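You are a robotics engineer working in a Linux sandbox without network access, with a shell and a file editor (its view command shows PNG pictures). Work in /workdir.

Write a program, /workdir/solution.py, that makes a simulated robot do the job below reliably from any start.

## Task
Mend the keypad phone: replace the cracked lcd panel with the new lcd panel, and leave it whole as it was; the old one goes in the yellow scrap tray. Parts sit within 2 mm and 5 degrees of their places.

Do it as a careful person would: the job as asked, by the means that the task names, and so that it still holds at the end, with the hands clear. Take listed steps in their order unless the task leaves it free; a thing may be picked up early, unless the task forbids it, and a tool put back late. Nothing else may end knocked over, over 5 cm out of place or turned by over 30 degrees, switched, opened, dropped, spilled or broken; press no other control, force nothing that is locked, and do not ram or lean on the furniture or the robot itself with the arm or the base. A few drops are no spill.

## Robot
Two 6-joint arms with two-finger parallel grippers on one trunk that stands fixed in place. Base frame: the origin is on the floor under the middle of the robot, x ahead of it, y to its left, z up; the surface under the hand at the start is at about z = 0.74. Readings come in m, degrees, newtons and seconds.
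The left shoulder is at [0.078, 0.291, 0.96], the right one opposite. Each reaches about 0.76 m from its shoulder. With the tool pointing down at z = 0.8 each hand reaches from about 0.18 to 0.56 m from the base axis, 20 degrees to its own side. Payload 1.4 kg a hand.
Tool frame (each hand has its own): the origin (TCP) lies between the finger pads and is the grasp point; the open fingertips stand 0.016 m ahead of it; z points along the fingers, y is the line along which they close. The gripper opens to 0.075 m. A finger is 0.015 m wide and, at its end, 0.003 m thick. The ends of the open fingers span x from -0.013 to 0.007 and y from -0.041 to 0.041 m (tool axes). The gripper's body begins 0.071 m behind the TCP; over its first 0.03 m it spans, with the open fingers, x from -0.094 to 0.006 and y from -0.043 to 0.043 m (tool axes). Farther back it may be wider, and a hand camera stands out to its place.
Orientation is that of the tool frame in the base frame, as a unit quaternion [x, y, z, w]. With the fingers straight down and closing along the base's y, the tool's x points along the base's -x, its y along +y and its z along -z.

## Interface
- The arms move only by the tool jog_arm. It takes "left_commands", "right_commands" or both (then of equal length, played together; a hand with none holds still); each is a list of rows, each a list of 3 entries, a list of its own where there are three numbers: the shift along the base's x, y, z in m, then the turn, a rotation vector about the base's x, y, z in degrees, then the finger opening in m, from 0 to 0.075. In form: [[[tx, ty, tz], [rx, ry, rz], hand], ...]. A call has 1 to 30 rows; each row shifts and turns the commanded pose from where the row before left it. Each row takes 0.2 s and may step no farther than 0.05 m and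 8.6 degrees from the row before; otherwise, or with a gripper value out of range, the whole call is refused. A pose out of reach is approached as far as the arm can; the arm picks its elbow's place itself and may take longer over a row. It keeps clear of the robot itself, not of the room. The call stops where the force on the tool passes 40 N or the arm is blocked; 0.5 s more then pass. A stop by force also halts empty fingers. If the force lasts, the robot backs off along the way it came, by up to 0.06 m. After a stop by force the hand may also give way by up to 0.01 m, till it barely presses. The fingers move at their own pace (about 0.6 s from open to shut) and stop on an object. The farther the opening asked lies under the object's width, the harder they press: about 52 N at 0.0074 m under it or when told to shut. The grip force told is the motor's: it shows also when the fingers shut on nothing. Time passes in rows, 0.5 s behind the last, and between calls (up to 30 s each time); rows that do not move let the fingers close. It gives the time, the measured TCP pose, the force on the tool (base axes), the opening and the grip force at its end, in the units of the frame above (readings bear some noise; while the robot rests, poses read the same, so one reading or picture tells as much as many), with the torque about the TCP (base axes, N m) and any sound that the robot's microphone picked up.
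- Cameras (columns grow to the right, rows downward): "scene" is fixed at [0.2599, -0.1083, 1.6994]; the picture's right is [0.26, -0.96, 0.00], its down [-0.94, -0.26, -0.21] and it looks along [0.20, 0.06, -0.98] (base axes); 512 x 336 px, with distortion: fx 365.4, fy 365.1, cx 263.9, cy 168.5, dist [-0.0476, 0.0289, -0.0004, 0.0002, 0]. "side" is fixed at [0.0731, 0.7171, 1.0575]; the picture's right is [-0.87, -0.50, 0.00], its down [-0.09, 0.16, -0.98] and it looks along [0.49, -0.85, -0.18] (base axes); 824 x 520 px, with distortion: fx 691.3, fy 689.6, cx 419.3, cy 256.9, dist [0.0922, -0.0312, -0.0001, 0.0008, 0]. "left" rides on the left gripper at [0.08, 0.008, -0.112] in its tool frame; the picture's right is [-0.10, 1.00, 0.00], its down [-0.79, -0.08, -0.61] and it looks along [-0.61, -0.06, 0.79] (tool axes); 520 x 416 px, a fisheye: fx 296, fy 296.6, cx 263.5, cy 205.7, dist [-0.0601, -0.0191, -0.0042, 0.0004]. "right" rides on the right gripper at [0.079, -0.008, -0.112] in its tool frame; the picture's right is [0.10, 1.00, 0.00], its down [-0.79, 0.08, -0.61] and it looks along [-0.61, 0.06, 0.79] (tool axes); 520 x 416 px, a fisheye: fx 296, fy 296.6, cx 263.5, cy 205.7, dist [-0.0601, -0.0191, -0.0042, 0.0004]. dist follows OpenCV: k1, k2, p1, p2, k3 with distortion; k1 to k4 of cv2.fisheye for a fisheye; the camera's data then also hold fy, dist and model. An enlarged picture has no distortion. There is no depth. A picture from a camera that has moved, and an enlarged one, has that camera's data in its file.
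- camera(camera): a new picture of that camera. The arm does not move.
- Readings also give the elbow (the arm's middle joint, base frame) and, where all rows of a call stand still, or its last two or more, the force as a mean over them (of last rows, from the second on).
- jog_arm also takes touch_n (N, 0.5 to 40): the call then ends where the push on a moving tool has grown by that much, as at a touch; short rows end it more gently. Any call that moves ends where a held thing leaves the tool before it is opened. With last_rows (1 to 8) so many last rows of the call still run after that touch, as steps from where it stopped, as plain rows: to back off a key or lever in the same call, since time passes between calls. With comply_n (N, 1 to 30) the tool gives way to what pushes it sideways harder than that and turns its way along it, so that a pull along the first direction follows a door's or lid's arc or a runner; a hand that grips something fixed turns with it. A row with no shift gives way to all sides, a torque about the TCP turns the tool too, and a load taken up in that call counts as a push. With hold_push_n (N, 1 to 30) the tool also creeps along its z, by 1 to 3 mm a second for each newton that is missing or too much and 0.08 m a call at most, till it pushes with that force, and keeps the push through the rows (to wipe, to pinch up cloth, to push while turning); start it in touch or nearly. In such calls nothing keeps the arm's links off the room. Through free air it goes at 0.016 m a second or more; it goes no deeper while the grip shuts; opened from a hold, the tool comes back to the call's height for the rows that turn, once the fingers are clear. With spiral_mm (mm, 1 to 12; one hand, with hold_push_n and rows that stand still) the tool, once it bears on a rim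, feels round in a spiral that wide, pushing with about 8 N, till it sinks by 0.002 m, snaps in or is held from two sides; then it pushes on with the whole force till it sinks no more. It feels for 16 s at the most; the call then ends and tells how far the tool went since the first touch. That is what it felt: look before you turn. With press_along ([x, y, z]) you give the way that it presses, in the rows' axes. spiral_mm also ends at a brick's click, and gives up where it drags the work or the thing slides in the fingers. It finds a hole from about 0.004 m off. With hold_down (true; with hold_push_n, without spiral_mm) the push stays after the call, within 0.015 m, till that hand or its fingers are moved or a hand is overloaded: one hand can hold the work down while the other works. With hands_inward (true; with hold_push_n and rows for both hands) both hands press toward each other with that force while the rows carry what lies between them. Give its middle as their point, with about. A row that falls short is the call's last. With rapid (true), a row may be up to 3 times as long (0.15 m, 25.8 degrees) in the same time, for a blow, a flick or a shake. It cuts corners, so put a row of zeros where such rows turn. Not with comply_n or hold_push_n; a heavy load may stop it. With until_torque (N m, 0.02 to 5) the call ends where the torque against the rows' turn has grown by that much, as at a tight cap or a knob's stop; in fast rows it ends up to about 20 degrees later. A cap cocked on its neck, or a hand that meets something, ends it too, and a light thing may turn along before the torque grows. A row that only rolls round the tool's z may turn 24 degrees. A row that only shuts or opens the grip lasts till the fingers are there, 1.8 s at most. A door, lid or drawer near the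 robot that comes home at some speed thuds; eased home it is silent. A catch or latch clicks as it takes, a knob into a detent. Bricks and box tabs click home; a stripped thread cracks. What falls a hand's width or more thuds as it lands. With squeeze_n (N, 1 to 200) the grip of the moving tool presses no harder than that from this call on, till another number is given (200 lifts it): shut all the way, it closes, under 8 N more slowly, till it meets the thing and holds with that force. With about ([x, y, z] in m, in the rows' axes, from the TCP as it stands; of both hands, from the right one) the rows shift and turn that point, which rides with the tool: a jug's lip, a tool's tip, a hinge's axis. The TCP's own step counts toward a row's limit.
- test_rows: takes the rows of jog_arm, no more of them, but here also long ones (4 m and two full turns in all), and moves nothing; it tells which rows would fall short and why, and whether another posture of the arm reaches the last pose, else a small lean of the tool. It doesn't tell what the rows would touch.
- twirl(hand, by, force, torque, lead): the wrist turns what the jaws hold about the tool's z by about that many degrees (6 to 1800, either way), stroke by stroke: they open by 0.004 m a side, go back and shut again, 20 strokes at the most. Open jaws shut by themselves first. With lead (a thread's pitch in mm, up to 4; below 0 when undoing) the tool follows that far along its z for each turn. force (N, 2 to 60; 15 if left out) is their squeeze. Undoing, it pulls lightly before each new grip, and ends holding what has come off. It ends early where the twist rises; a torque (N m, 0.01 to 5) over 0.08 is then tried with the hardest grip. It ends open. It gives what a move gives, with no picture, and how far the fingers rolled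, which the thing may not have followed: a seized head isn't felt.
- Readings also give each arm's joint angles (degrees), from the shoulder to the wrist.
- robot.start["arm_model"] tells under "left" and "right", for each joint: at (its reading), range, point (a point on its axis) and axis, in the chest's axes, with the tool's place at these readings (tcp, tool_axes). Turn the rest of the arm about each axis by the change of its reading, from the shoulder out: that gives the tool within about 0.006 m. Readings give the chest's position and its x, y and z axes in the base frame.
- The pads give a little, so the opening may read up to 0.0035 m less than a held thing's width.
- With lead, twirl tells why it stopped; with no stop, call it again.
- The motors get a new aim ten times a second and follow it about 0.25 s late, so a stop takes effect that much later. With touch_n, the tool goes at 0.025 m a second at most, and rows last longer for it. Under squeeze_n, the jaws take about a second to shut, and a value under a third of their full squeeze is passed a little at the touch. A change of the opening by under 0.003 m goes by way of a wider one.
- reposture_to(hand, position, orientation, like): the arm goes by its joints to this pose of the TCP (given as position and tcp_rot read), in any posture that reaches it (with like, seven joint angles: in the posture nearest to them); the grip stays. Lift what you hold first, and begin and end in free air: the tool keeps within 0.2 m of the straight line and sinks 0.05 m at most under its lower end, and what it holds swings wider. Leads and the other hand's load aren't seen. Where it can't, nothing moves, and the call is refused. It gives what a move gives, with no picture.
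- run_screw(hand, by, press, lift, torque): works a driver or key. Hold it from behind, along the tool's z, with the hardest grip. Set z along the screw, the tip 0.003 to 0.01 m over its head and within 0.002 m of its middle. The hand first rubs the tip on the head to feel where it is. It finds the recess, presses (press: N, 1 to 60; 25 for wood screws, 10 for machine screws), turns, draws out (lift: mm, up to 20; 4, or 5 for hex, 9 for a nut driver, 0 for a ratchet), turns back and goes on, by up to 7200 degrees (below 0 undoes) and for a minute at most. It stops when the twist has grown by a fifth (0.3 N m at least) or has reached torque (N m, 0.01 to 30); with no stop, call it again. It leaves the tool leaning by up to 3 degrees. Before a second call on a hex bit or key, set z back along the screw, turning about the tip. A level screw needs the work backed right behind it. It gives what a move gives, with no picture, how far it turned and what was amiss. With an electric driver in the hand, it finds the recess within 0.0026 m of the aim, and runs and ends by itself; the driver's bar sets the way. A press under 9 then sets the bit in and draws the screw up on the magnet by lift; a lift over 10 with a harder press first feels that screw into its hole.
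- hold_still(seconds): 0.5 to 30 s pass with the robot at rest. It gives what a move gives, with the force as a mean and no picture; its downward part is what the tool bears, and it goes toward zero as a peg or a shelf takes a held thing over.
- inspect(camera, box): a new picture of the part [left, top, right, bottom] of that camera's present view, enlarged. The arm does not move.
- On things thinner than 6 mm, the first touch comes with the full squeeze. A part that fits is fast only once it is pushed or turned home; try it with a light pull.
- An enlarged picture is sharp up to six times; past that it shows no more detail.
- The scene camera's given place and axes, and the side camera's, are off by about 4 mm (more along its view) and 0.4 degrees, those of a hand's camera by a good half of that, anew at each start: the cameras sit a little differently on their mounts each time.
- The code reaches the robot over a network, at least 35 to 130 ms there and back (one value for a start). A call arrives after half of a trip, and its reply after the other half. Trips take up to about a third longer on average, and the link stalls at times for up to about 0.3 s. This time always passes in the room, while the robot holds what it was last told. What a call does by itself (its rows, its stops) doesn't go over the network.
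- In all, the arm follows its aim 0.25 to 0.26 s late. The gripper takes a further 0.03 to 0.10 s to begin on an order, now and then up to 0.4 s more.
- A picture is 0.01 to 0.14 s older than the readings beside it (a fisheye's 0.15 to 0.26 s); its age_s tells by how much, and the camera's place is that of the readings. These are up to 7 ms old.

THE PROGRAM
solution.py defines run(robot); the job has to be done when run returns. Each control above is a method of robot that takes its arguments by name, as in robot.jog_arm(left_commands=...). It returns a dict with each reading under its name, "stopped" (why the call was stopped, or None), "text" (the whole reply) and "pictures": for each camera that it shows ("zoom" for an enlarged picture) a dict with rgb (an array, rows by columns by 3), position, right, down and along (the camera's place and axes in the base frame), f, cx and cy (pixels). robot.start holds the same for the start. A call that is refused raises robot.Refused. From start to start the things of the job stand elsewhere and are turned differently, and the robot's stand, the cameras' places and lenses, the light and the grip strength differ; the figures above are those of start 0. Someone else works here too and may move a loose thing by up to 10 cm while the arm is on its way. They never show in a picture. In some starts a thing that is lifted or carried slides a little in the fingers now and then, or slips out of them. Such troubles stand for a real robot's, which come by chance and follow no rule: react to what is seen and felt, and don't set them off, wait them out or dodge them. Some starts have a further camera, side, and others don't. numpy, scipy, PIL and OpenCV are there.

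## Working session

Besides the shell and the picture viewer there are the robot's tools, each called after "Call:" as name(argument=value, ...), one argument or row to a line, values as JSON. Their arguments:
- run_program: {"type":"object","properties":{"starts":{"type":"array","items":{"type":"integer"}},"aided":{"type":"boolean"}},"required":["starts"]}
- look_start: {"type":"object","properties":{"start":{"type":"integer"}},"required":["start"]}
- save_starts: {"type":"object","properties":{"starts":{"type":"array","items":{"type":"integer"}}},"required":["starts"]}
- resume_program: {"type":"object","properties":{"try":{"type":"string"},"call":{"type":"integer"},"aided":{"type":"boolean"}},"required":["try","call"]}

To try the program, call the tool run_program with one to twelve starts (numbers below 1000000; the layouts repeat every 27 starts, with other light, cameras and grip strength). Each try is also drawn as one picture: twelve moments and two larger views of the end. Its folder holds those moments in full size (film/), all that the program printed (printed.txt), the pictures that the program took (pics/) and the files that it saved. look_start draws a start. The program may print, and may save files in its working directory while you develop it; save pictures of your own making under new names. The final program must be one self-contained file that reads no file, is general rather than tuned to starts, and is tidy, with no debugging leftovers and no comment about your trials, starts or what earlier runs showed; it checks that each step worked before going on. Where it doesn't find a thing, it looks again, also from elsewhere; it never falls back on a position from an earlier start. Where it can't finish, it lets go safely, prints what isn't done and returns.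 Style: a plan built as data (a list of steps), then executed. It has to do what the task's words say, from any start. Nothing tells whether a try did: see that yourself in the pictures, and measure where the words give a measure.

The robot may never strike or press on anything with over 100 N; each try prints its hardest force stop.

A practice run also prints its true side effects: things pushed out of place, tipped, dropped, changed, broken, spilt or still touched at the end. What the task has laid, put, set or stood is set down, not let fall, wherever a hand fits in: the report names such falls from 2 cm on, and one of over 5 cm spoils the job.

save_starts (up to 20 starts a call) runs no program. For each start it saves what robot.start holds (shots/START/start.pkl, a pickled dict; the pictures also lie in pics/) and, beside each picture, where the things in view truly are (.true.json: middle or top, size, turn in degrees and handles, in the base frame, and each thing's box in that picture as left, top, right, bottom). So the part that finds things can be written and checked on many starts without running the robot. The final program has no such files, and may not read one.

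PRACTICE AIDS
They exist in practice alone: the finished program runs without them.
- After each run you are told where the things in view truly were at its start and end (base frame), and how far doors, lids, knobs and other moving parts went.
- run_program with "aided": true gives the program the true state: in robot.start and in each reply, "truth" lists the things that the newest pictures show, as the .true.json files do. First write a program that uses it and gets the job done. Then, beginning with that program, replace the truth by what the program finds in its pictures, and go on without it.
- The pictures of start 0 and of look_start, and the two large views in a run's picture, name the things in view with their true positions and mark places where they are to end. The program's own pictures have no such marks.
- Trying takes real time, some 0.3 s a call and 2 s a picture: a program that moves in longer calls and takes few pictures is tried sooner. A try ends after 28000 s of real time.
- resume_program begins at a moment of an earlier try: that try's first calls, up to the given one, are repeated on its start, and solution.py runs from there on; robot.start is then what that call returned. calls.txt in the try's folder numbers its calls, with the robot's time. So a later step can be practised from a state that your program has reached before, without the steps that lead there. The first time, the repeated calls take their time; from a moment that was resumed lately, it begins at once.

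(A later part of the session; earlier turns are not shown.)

View /workdir/runs/062_start60/film.png

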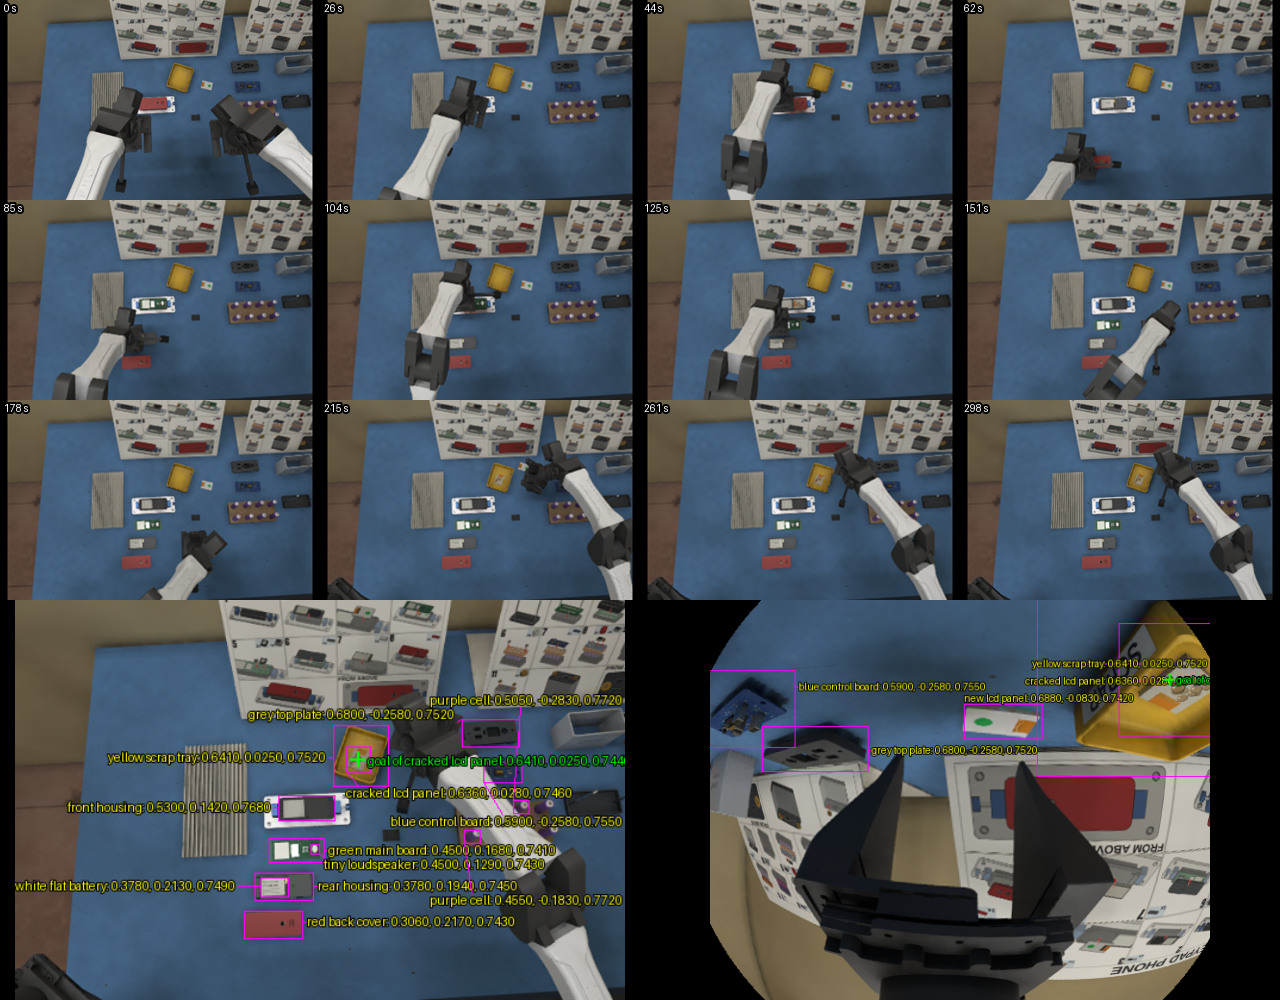

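```bash
cd /workdir && wc -l src/*.py && cat src/0_head.py src/a_geom.py src/d_arm.py
```

```text
    6 src/0_head.py
   86 src/a_geom.py
  254 src/b_vision.py
   65 src/c_shapes.py
  314 src/d_arm.py
   94 src/e_bench.py
   81 src/f_parts.py
  726 src/g_job.py
   14 src/z_run.py
 1640 total
"""Replaces the cracked lcd panel of a keypad phone that lies face down in a holder.

The cover, the rear housing and the board are laid aside, the panels are exchanged and the parts go back in.
Things are found by colour and then measured by fitting their outlines to the pictures of the hands' cameras;
the holder, which is bolted down, serves to correct the arms' readings. PLAN, at the end, lists the steps.
"""
import itertools
import time
from dataclasses import dataclass, replace

import cv2
import numpy as np
from scipy.ndimage import gaussian_filter1d
from scipy.spatial.transform import Rotation

cv2.setNumThreads(1)


# ---------------------------------------------------------------- geometry (mm, 4 x 4 poses)

def turn(vector):
    """Rotation matrix of a rotation vector in degrees."""
    return cv2.Rodrigues(np.radians(np.asarray(vector, float)))[0]


def turn_of(matrix):
    return np.degrees(Rotation.from_matrix(matrix[:3, :3]).as_rotvec())


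def frame(place=(0, 0, 0), axes=None):
    pose = np.eye(4)
    pose[:3, 3] = place
    if axes is not None:
        pose[:3, :3] = axes
    return pose


def shift(x=0.0, y=0.0, z=0.0):
    return frame((x, y, z))


def spin(x=0.0, y=0.0, z=0.0):
    return frame(axes=turn((x, y, z)))


def nudged(step):
    return frame(step[:3], turn(step[3:]))


def inverse(pose):
    return frame(-pose[:3, :3].T @ pose[:3, 3], pose[:3, :3].T)


def carry(pose, points):
    return np.asarray(points, float) @ pose[:3, :3].T + pose[:3, 3]


def gap(goal, pose):
    """The shift and the turn, in the outer axes, that lead from pose to goal."""
    return np.r_[goal[:3, 3] - pose[:3, 3], turn_of(goal[:3, :3] @ pose[:3, :3].T)]


def moved(pose, step):
    return frame(pose[:3, 3] + step[:3], turn(step[3:]) @ pose[:3, :3])


def heading(pose):
    return np.degrees(np.arctan2(pose[1, 0], pose[0, 0]))


def tilt(pose):
    return np.degrees(np.arccos(np.clip(pose[2, 2], -1, 1)))


def level(pose):
    return frame(pose[:3, 3], turn((0, 0, heading(pose))))


def squared(axes):
    u, _, v = np.linalg.svd(np.array(axes, float))
    return u @ v


def pointing(place, azimuth, lean):
    """Fingers down, the tool's x toward azimuth, the fingertips tipped that way by lean."""
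    return frame(place, turn((0, 0, azimuth)) @ np.diag([1.0, -1, -1]) @ turn((0, lean, 0)))


def corners(low, high):
    return np.array(list(itertools.product(*zip(low, high))), float)


# ---------------------------------------------------------------- the arms

class Trouble(Exception):
    """A step did not work."""


JOINTS = [0, 1, 3, 4, 5, 6]
SHOULDER, ELBOW, WRIST, ROLL = np.eye(6)[[1, 2, 3, 5]]
STIFFNESS = np.array([1400, 1400, 1400, 175, 175, 175])
LAG = np.array([0.45, 1.5, 0.7, 0.9, 0.8, 0.7])
KICK = np.array([0.9, 2.7, 1.4, 1.5, 1.4, 1.0])
PULSE_GAIN = np.array([0.5, 1.0, 0.8, 0.6, 0.5, 0.5])
PULSE_SCATTER = np.array([0.04, 0.25, 0.3, 0.12, 0.06, 0.06])
COMFORT = np.array([[-140, -60, 33, -70, 30, -116], [165, 110, 146, 81, 150, 116]])
FULL_STRETCH = 22  # the elbow's reading
# The readings are truest with the arm straight ahead. How far they are likely off: six joints (degrees), then a shift (mm).
STRAIGHT_AHEAD = np.array([0, 45, 75, 60, 90, 0])
LIKELY_ERRORS = np.array([0.6, 0.6, 0.9, 4, 1.7, 1.6, 5, 5, 1.5])


class Arm:
    """One arm. Poses are those of the point between the fingertips, corrected by what the camera has shown."""

    def __init__(self, robot, side):
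        self.robot, self.side = robot, side
        start = robot.start
        model = start["arm_model"][side]
        chest = frame(np.array(start["chest position"]) * 1000, np.array(start["chest axes"]).T)
        self.home = np.array(model["at"])[JOINTS]
        self.limits = np.array(model["range"])[JOINTS]
        self.pivots = carry(chest, np.array(model["point"])[JOINTS] * 1000)
        axes = np.array(model["axis"])[JOINTS] @ chest[:3, :3].T
        self.axes = axes / np.linalg.norm(axes, axis=1)[:, None]
        self.shoulder = self.pivots[0]
        self.home_tip = chest @ frame(np.array(model["tcp"]) * 1000, squared(np.array(model["tool_axes"]).T)) @ TCP_TO_TIP
        self.lens = Picture(start["pictures"][side])
        self.mount = inverse(self.home_tip) @ self.lens.pose
        self.assume(np.zeros(9))
        self.lag, self.kick, self.bias = LAG.copy(), KICK.copy(), np.zeros(6)
        self.heard, self.stopped = "", False
        self.read(start)
        self.aim, self.commanded = self.joints, self.tcp(self.joints)
        self.opening = self.width

    def forward(self, joints):
        """The tip's pose and its change with each joint."""
        pose, pivots, axes = np.eye(4), [], []
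        for pivot, axis, angle in zip(self.pivots, self.axes, joints - self.home):
            pivots.append(carry(pose, pivot))
            axes.append(pose[:3, :3] @ axis)
            rotation = turn(axis * angle)
            pose = pose @ frame(pivot - rotation @ pivot, rotation)
        pose = pose @ self.home_tip
        return pose, np.vstack([np.radians(np.cross(axes, pose[:3, 3] - np.array(pivots))).T, np.array(axes).T])

    def assume(self, errors):
        self.errors = errors
        self.drift = shift(*errors[6:] + (self.forward(STRAIGHT_AHEAD)[0] - self.forward(STRAIGHT_AHEAD + errors[:6])[0])[:3, 3])

    def actual(self, joints):
        """As forward, with the readings' errors allowed for."""
        pose, slopes = self.forward(joints + self.errors[:6])
        return self.drift @ pose, slopes

    def solve(self, goal, joints):
        """The joint readings near the given ones that bring the tip to goal, and by how many mm they miss it."""
        weights = np.array([1, 1, 1, 5, 5, 5])
        for _ in range(20):
            pose, slopes = self.actual(joints)
            error = gap(goal, pose) * weights
            if np.abs(error).max() < 0.02:
                break
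            slopes = slopes * weights[:, None]
            step = np.linalg.solve(slopes.T @ slopes + 0.02 * np.eye(6), slopes.T @ error)
            if step[2] < (left := FULL_STRETCH - joints[2]):  # the other joints do what they can
                step = ELBOW * left + np.linalg.solve(slopes.T @ slopes + np.diag(0.02 + 1e6 * ELBOW), slopes.T @ (error - slopes[:, 2] * left))
            joints = joints + step * min(1, 25 / np.abs(step).max())
        return joints, np.linalg.norm(error)

    def bearing(self, place):
        return np.degrees(np.arctan2(place[1] - self.shoulder[1], place[0] - self.shoulder[0]))

    def posture(self, goal):
        """The joint readings for a pose, and how many degrees they stay inside the range where the arm works well."""
        swing = self.bearing(goal[:3, 3]) - self.bearing(self.home_tip[:3, 3])
        twist = heading(goal) - heading(self.home_tip) - swing
        roll = (self.home[5] + twist * np.sign(self.axes[5, 2]) + 180) % 360 - 180
        joints, miss = self.solve(goal, np.array([self.home[0] + swing * np.sign(self.axes[0, 2]), 45, 75, 65, 90, roll]))
        return joints, min((joints - COMFORT[0]).min(), (COMFORT[1] - joints).min()) - 10 * miss

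    def raised(self, pose, z):
        """The pose at height z or over, drawn toward the shoulder where the arm would be stretched."""
        pose = shift(z=max(0, z - pose[2, 3])) @ pose
        inward = shift(*turn((0, 0, self.bearing(pose[:3, 3]))) @ (-6, 0, 0))
        for _ in range(20):
            if self.posture(pose)[0][2] > 28:
                break
            pose = inward @ pose
        return pose

    def read(self, reply):
        side = self.side
        coarse = np.array(reply[side + "_joint angles"])[JOINTS]
        tip = frame(np.array(reply[side + "_position"]) * 1000,
                    Rotation.from_quat(reply[side + "_tcp_rot"]).as_matrix()) @ TCP_TO_TIP
        pose, slopes = self.forward(coarse)
        weights = np.array([10, 10, 10, 17, 17, 17])
        system = np.vstack([slopes * weights[:, None], 35 * np.eye(6)])
        self.joints = coarse + np.linalg.lstsq(system, np.r_[gap(tip, pose) * weights, np.zeros(6)], rcond=None)[0]
        self.width = reply[side + "_gripper_width"] * 1000
        self.heard += reply.get("heard", "")
        self.reply, self.moved = reply, True

    @property
    def tip(self):
        return self.actual(self.joints)[0]

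    def is_really_at(self, tip):
        """Takes the likeliest errors that explain where the tip is."""
        for _ in range(3):
            pose, slopes = self.actual(self.joints)
            slopes[:3] -= self.forward(STRAIGHT_AHEAD + self.errors[:6])[1][:3]
            slopes = np.c_[slopes, np.eye(6, 3)]
            self.assume(LIKELY_ERRORS * (np.linalg.pinv(slopes * LIKELY_ERRORS) @ (gap(tip, pose) + slopes @ self.errors)))

    def look(self, points=None, margin=12):
        """A picture from the hand's camera, enlarged round the points."""
        self.lens.pose = self.tip @ self.mount
        time.sleep(0.25 * self.moved)
        self.moved = False
        if points is None:
            return Picture(self.robot.camera(camera=self.side)["pictures"][self.side], self.lens.pose)
        reply = self.robot.inspect(camera=self.side, box=self.lens.box_round(points, margin, 190))
        return Picture(reply["pictures"]["zoom"], self.lens.pose)

    def blocks(self):
        return hand_blocks(self.tip, self.width)

    def tcp(self, joints):
        return self.forward(joints)[0] @ inverse(TCP_TO_TIP)

    def play(self, aims, **options):
        """Sends joint aims as rows, one each. The robot takes rows to 0.1 mm and 0.01 degrees; the next row makes up the rest."""
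        aims = np.clip(aims, self.limits[:, 0] + 0.3, self.limits[:, 1] - 0.3)
        for first in range(0, len(aims), 30):
            rows, pose = [], self.commanded
            for aim in aims[first:first + 30]:
                step = gap(self.tcp(aim), pose)
                step = np.r_[step[:3].round(1), step[3:].round(2)]
                rows.append([(step[:3] / 1000).tolist(), step[3:].tolist(), float(np.clip(self.opening, 0, 75)) / 1000])
                pose = moved(pose, step)
            self.read(self.robot.jog_arm(**{self.side + "_commands": rows}, rapid=True, **options))
            self.aim, self.commanded = aim, pose
            if stopped := self.reply["stopped"] or next((text for name, text in self.reply.items() if "out of reach" in name), None):
                self.stopped = True
                raise Trouble(f"the {self.side} arm was stopped: {stopped}")

    @property
    def rest(self):
        """The aims at which the joints stay where they are."""
        return self.joints + self.bias

    def burden(self, joints):
        """The joints' friction as a share of the usual; the shoulder's grows as the arm reaches out."""
        return 1 - SHOULDER * (self.forward(joints)[1][2, 1] + 7) / 10

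    @property
    def sinking(self):
        """How far the aims must lie ahead of rest for the shoulder to begin to lower the hand."""
        return SHOULDER * self.lag * self.burden(self.joints)

    def grip(self, opening, **options):
        """Moves the fingers till they reach that opening or stop on something."""
        self.opening = opening
        before = np.inf
        for _ in range(5):
            self.play([self.aim], **options)
            if abs(self.width - opening) < 0.9 or abs(self.width - before) < 0.3:
                return
            before = self.width

    def way(self, start, begin, goal, pace):
        """The poses and joint readings on a swing from start (at the readings begin) to goal, with an even change of height."""
        end, span = self.posture(goal)[0], goal[:3, 3] - start[:3, 3]
        count = int(max(np.linalg.norm(span) / pace, np.abs(end - begin).max() / 9)) + 1
        for part in np.arange(1, count + 1) / count:
            guess = begin + part * (end - begin)
            pose = self.actual(guess)[0]
            pose[2, 3] = start[2, 3] + part * span[2]
            yield pose, self.solve(pose, guess)[0]

    def go(self, *goals, pace=25.0):
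        """Swings through the goals; the joints' friction is allowed for on the way."""
        path = [self.joints]
        for start, goal in zip((self.tip, *goals), goals):
            path += [joints for _, joints in self.way(start, path[-1], goal, pace)]
        slack, slacks = np.zeros(6), []
        for step in np.diff(path, axis=0):
            slack = np.clip(slack + 4 * step / self.lag, -1, 1)
            slacks.append(slack)
        aims = np.array(path) + self.bias + self.lag * [slacks[0], *slacks] * [self.burden(joints) for joints in path]
        self.play([*aims, aims[-1], path[-1] + self.bias])
        ahead = np.clip(path[-1] - self.joints, -1, 1) * (np.abs(slack) == 1)
        trace2("   go", path[-1] - self.joints, slack, self.bias, self.lag)
        self.bias = np.clip(self.bias + 0.2 * ahead, -LAG, LAG)
        self.lag = np.clip(self.lag + 0.2 * slack * ahead, 0.3 * LAG, 2 * LAG)

    def rise(self, height, pace=4.0):
        goal = self.raised(self.tip, self.tip[2, 3] + height)
        for _ in range(3):
            self.go(goal, pace=pace)
            if self.tip[2, 3] > goal[2, 3] - 0.35 * height:
                return

    def strain(self, force):
        """How far the joints' aims must lie ahead of them for the tip to push with that force (N)."""
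        return np.degrees(self.forward(self.joints)[1][:3].T @ np.array(force, float)) / STIFFNESS

    def lowering(self, joints):
        """The shoulder's turn that lowers the tip by a millimetre."""
        return SHOULDER / -self.forward(joints)[1][2, 1]

    def over(self, goal, height):
        """The pose from which the shoulder alone lowers the tip by height onto goal."""
        joints = self.solve(goal, self.joints)[0]
        return self.actual(joints - height * self.lowering(joints))[0]

    def land(self, drop, force=3.0, beyond=8):
        """Lowers the hand by the shoulder alone till it bears on something about drop mm below."""
        rest, per_mm = self.rest, self.lowering(self.joints)
        push = SHOULDER * self.strain((0, 0, -force))
        begin = sinking = self.sinking
        for depth in drop + np.arange(0, beyond + 1, 4):
            end = sinking + push + depth * per_mm
            self.play([*(rest + np.linspace(begin, end, int((end - begin)[1] / 0.35) + 2)), rest + end])
            trace("   land", drop, depth, "z", self.tip[2, 3], "ahead", self.aim - self.rest, "lag", sinking[1], "push", push[1], "F", self.reply[self.side + "_contact_force"])
            if (self.aim - self.rest - sinking - push / 2)[1] > 0:
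                return
            begin = end
        raise Trouble(f"the {self.side} hand found nothing to bear on")

    def bear(self, pushes):
        """With the hand in touch, plays rows of (force along x, y, z in N, roll in degrees), and eases off."""
        rest = self.rest + self.sinking
        self.play([*(rest + self.strain(push[:3]) + ROLL * push[3] for push in pushes), rest, rest - self.sinking / 2])

    def ease(self):
        self.bear(())

    def regain(self):
        """After a stop, makes the commanded pose known again."""
        self.aim, self.commanded, self.stopped = self.joints, self.tcp(self.joints), False
        aim = self.rest - self.sinking / 2
        tcp = self.tcp(aim)
        try:
            self.read(self.robot.reposture_to(hand=self.side, position=(tcp[:3, 3] / 1000).tolist(), like=self.reply[self.side + "_joint angles"],
                                              orientation=Rotation.from_matrix(tcp[:3, :3]).as_quat().tolist()))
            self.aim, self.commanded = aim, tcp
        except self.robot.Refused as refusal:
            print(refusal)

    def pulse(self, steps):
        """Moves stuck joints by small steps with a short push past their friction."""
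        before, rest, signs = self.joints, self.rest, np.sign(steps)
        self.play([rest + signs * self.kick * self.burden(before) + steps / PULSE_GAIN, rest + steps])
        done = self.joints - before
        stuck = signs * done < 0.3 * np.abs(steps)
        short = (np.clip(0.5 * signs * (steps - done) / PULSE_GAIN, -0.4, 0.3) + 0.04 * KICK * stuck) * np.abs(signs)
        self.kick = np.clip(self.kick + 0.65 * short, 0.4 * KICK, 2 * KICK)
        crept = np.clip(0.3 * done, -0.2, 0.2) * (signs == 0) * (np.abs(done) > 0.15)
        self.bias = np.clip(self.bias + 0.35 * signs * short - crept, -LAG, LAG)
        trace2("     done", done, self.kick, self.bias)

    def off(self, goal, point=(0, 0, 0)):
        """By how much a point that rides with the tip misses its goal, and its change with each joint, in the goal's axes."""
        pose, slopes = self.actual(self.joints)
        slopes[:3] += np.radians(np.cross(slopes[3:].T, pose[:3, :3] @ point)).T
        axes = np.kron(np.eye(2), goal[:3, :3].T)
        return axes @ gap(goal @ shift(*point), pose @ shift(*point)), axes @ slopes

    def settle(self, goal, within, point=(0, 0, 0), tries=10):
        """Pulses as few joints as will do till the tip is at goal, within those bounds, or something is heard."""
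        kick, bias, heard = self.kick, self.bias, self.heard
        for _ in range(tries):
            error, slopes = self.off(goal, point)
            error, slopes = error / within, slopes / np.array(within)[:, None]
            if np.abs(error).max() < 1 or self.heard != heard:
                return
            effect = (slopes ** 2).sum(0)
            plans = []
            for chosen, damping in itertools.product(np.array(list(itertools.product((False, True), repeat=6)))[1:], (1e-2, 2e-3, 3e-4)):
                used, steps = slopes[:, chosen], np.zeros(6)
                steps[chosen] = np.linalg.solve(used.T @ used + np.diag(damping * effect[chosen]), used.T @ error)
                rest = error - slopes @ steps
                scatter = effect @ (PULSE_SCATTER ** 2 * chosen + (0.2 * steps) ** 2)
                plans.append((max(np.abs(rest).max(), 0.8), rest @ rest + 0.3 * scatter, tuple(steps)))
            steps = np.array(min(plans)[2])
            trace2("   pulse", error * within, steps)
            self.pulse(steps * min(1, 1.2 / np.abs(steps).max()))
        if (self.kick > 1.8 * KICK).any():  # something is in the way, so the pulses told nothing about friction
            self.kick, self.bias = (kick + KICK) / 2, bias / 2

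    def find_fingers(self):
        """Corrects the camera's place on the hand from the outline of the fingers."""
        fingers, tip = finger_shape(self.width), self.tip
        picture = self.look(carry(tip, fingers.outline.points), 18)
        fit = locate(picture, fingers, about(tip, lifts=(0, -3, 3)), 8, doubt=(10, 10, 10, 0.1, 0.1, 0.1), keep=6, enough=0.9)
        snap("fingers_" + self.side, picture, tip=tip, width=self.width, fit=fit.pose)
        trace("fingers", self.side, fit.share, gap(inverse(tip) @ fit.pose, np.eye(4)))
        if fit.share > 0.7:
            self.mount = inverse(fit.pose) @ picture.pose
        return fit.share > 0.7
```

```bash
cd /workdir && cat src/f_parts.py
```

```text
# ---------------------------------------------------------------- the things of the job

@dataclass(eq=False)
class Thing:
    name: str
    size: tuple
    pattern: list  # (colours, half size, centre) patches as seen from above; the earlier ones cover the later
    shape: Shape = None

    def corners(self, pose, margin=0):
        half = np.divide(self.size[:2], 2) + margin
        return carry(pose, corners((*-half, 0), (*half, self.size[2])))


@dataclass
class Hold:
    """How the fingers come to a part."""
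    height: float  # of the fingertips over the part's underside
    spare: float  # opening beyond the part's width
    lands: bool  # whether the fingertips are set on what lies beside the part
    snug: float = None  # a smaller spare for that, where it is a narrow ledge


@dataclass(eq=False)
class Part(Thing):
    seat: np.ndarray = None  # its place in the holder's frame
    play: float = 1.3  # how far its corners may lie beside that place
    squeeze: float = 25.0
    give: float = 0.4  # how much less than its width the opening reads
    in_phone: Hold = None
    loose: Hold = None
    grips: tuple = ()  # (azimuth, lean, y) of the hand in the part's frame that suit the phone, the best first
    loose_grips: tuple = ()  # further ones for moves that keep away from the phone
    lead: np.ndarray = None  # where, from its seat, it first touches the phone on its way in
    riders: tuple = ()  # (name, outline) of the small parts that lie loose on it
    pushes: tuple = ()  # (force along the holder's x, y, z in N, roll in degrees) that bring it home from there

    def width(self, grip):
        return self.size[1 if grip[0] % 180 == 0 else 0]


def wiggle(down, side, roll, count=8):
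    angles = np.arange(count) * 2 * np.pi / count
    return tuple((side * np.cos(angle), side * np.sin(angle), -down, roll * np.sin(2 * angle)) for angle in angles)


PRESS = tuple((0, 0, -down, 0) for down in (8, 13, 18, 18, 12, 6))
MIDDLE = (0, 0)
PHONE = Thing("phone", (68, 176, 34), [("dark pale", (3, 3), (0, -19)), ("red", (24, 57), MIDDLE),
                                      ("pale dark bench", (34, 88), MIDDLE), ("bench", (60, 110), MIDDLE)], HOLDER)
TRAY = Thing("scrap tray", (90, 110, 24), [("yellow orange pale", (30, 30), MIDDLE), ("yellow", (45, 55), MIDDLE), ("bench dark", (53, 63), MIDDLE)],
             TRAY_SHAPE)
TRAY_FLOOR = 4.0
OVER_PHONE = ((270, 0), (270, 5), (270, 10), (270, 14))
ANY_WAY = ((270, 0), (90, 0), (270, -15), (90, -15))
OFF_CENTRE = ((270, 0, 28), (270, 0, -28), (90, 0, 28), (90, 0, -28))
COVER = Part("cover", (48, 114, 5.55), [("dark pale", (3, 3), (0, -19)), ("red", (24, 57), MIDDLE), ("bench dark", (40, 73), MIDDLE)], COVER_SHAPE,
             seat=shift(z=34), in_phone=Hold(2, 27, False), loose=Hold(0, 14, True), grips=OVER_PHONE,
             loose_grips=ANY_WAY + OFF_CENTRE, lead=shift(z=2.5), pushes=wiggle(4, 2.5, 1) + PRESS)
HOUSING = replace(COVER, name="rear housing", size=(48, 114, 11.2), shape=HOUSING_SHAPE, seat=shift(z=27), in_phone=Hold(2, 27, False),
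                  riders=(("battery", BATTERY),), pattern=[("white", (16, 22), (0, 22)), ("grey", (24, 57), MIDDLE), ("bench", (40, 73), MIDDLE)])
BOARD = Part("board", (42.4, 108.8, 3), [("pale dark red orange", (16, 14), (0, 29)), ("pale dark red orange", (11, 9), (0, -38)),
                                         ("green", (21, 54), MIDDLE), ("bench dark pale", (28, 61), MIDDLE)], BOARD_SHAPE,
             seat=shift(z=28.5), squeeze=22, give=1.4, in_phone=Hold(-1.2, 18, True, 3.6), loose=Hold(0, 10, True),
             grips=((270, 0, -2), (270, 5, -5), (270, 10, -8), (270, 14, -8)), loose_grips=ANY_WAY, lead=shift(z=3),
             riders=(("loudspeaker", LOUDSPEAKER), ("camera module", CAMERA_MODULE)), pushes=wiggle(2, 2.5, 1) + ((0, 0, -3, 0),))
FLEX = ("orange red", (9, 5), (0, 17))
ROUND_PANEL = ("bench dark yellow", (23, 28), MIDDLE), ("bench yellow", (42, 48), MIDDLE)
NEW_PANEL = Part("new panel", (35, 46, 3.1), [("green", (4, 4), (0, -10.5)), FLEX, ("pale", (17.5, 23), MIDDLE), *ROUND_PANEL],
                 PANEL_SHAPE + GREEN_DOT, seat=shift(0, -23.88, 25.45), play=0.6, give=1.0, in_phone=Hold(0, 9, True), loose=Hold(0, 14, True),
                 grips=((270, 5), (270, 9), (270, 13), (270, 17)),
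                 loose_grips=tuple((azimuth, lean) for lean in (0, -15, -25, -35, -42) for azimuth in (270, 90, 180, 0)),
                 lead=shift(1.7, 1.7, 2.0) @ spin(2.3, -2.2, 0),
                 pushes=tuple((-side, -side, -down, roll) for side, down, roll in (
                     (1, 1, 0), (1.5, 1, 0), (2, 1, 0), (2.5, 1, 0), (2.5, 1, 0), (2.5, 2.5, 0), (2.5, 3.5, 0.8), (2.5, 3.5, 1.5), (2.5, 3.5, 0),
                     (2.5, 4.5, -0.8), (2.5, 4.5, -1.5), (2.5, 4.5, 0), (2.5, 5.5, 0.8), (2.5, 5.5, 1.5), (2.5, 5.5, 0), (2.5, 6, -1.5), (2.5, 6, 0))))
OLD_PANEL = replace(NEW_PANEL, name="cracked panel", shape=PANEL_SHAPE,
                    pattern=[FLEX, ("pale orange", (4, 4), (0, -10.5)), ("pale orange", (17.5, 23), MIDDLE), *ROUND_PANEL])
PANELS = (OLD_PANEL, NEW_PANEL)
PARTS = (*PANELS, BOARD, HOUSING, COVER)
```

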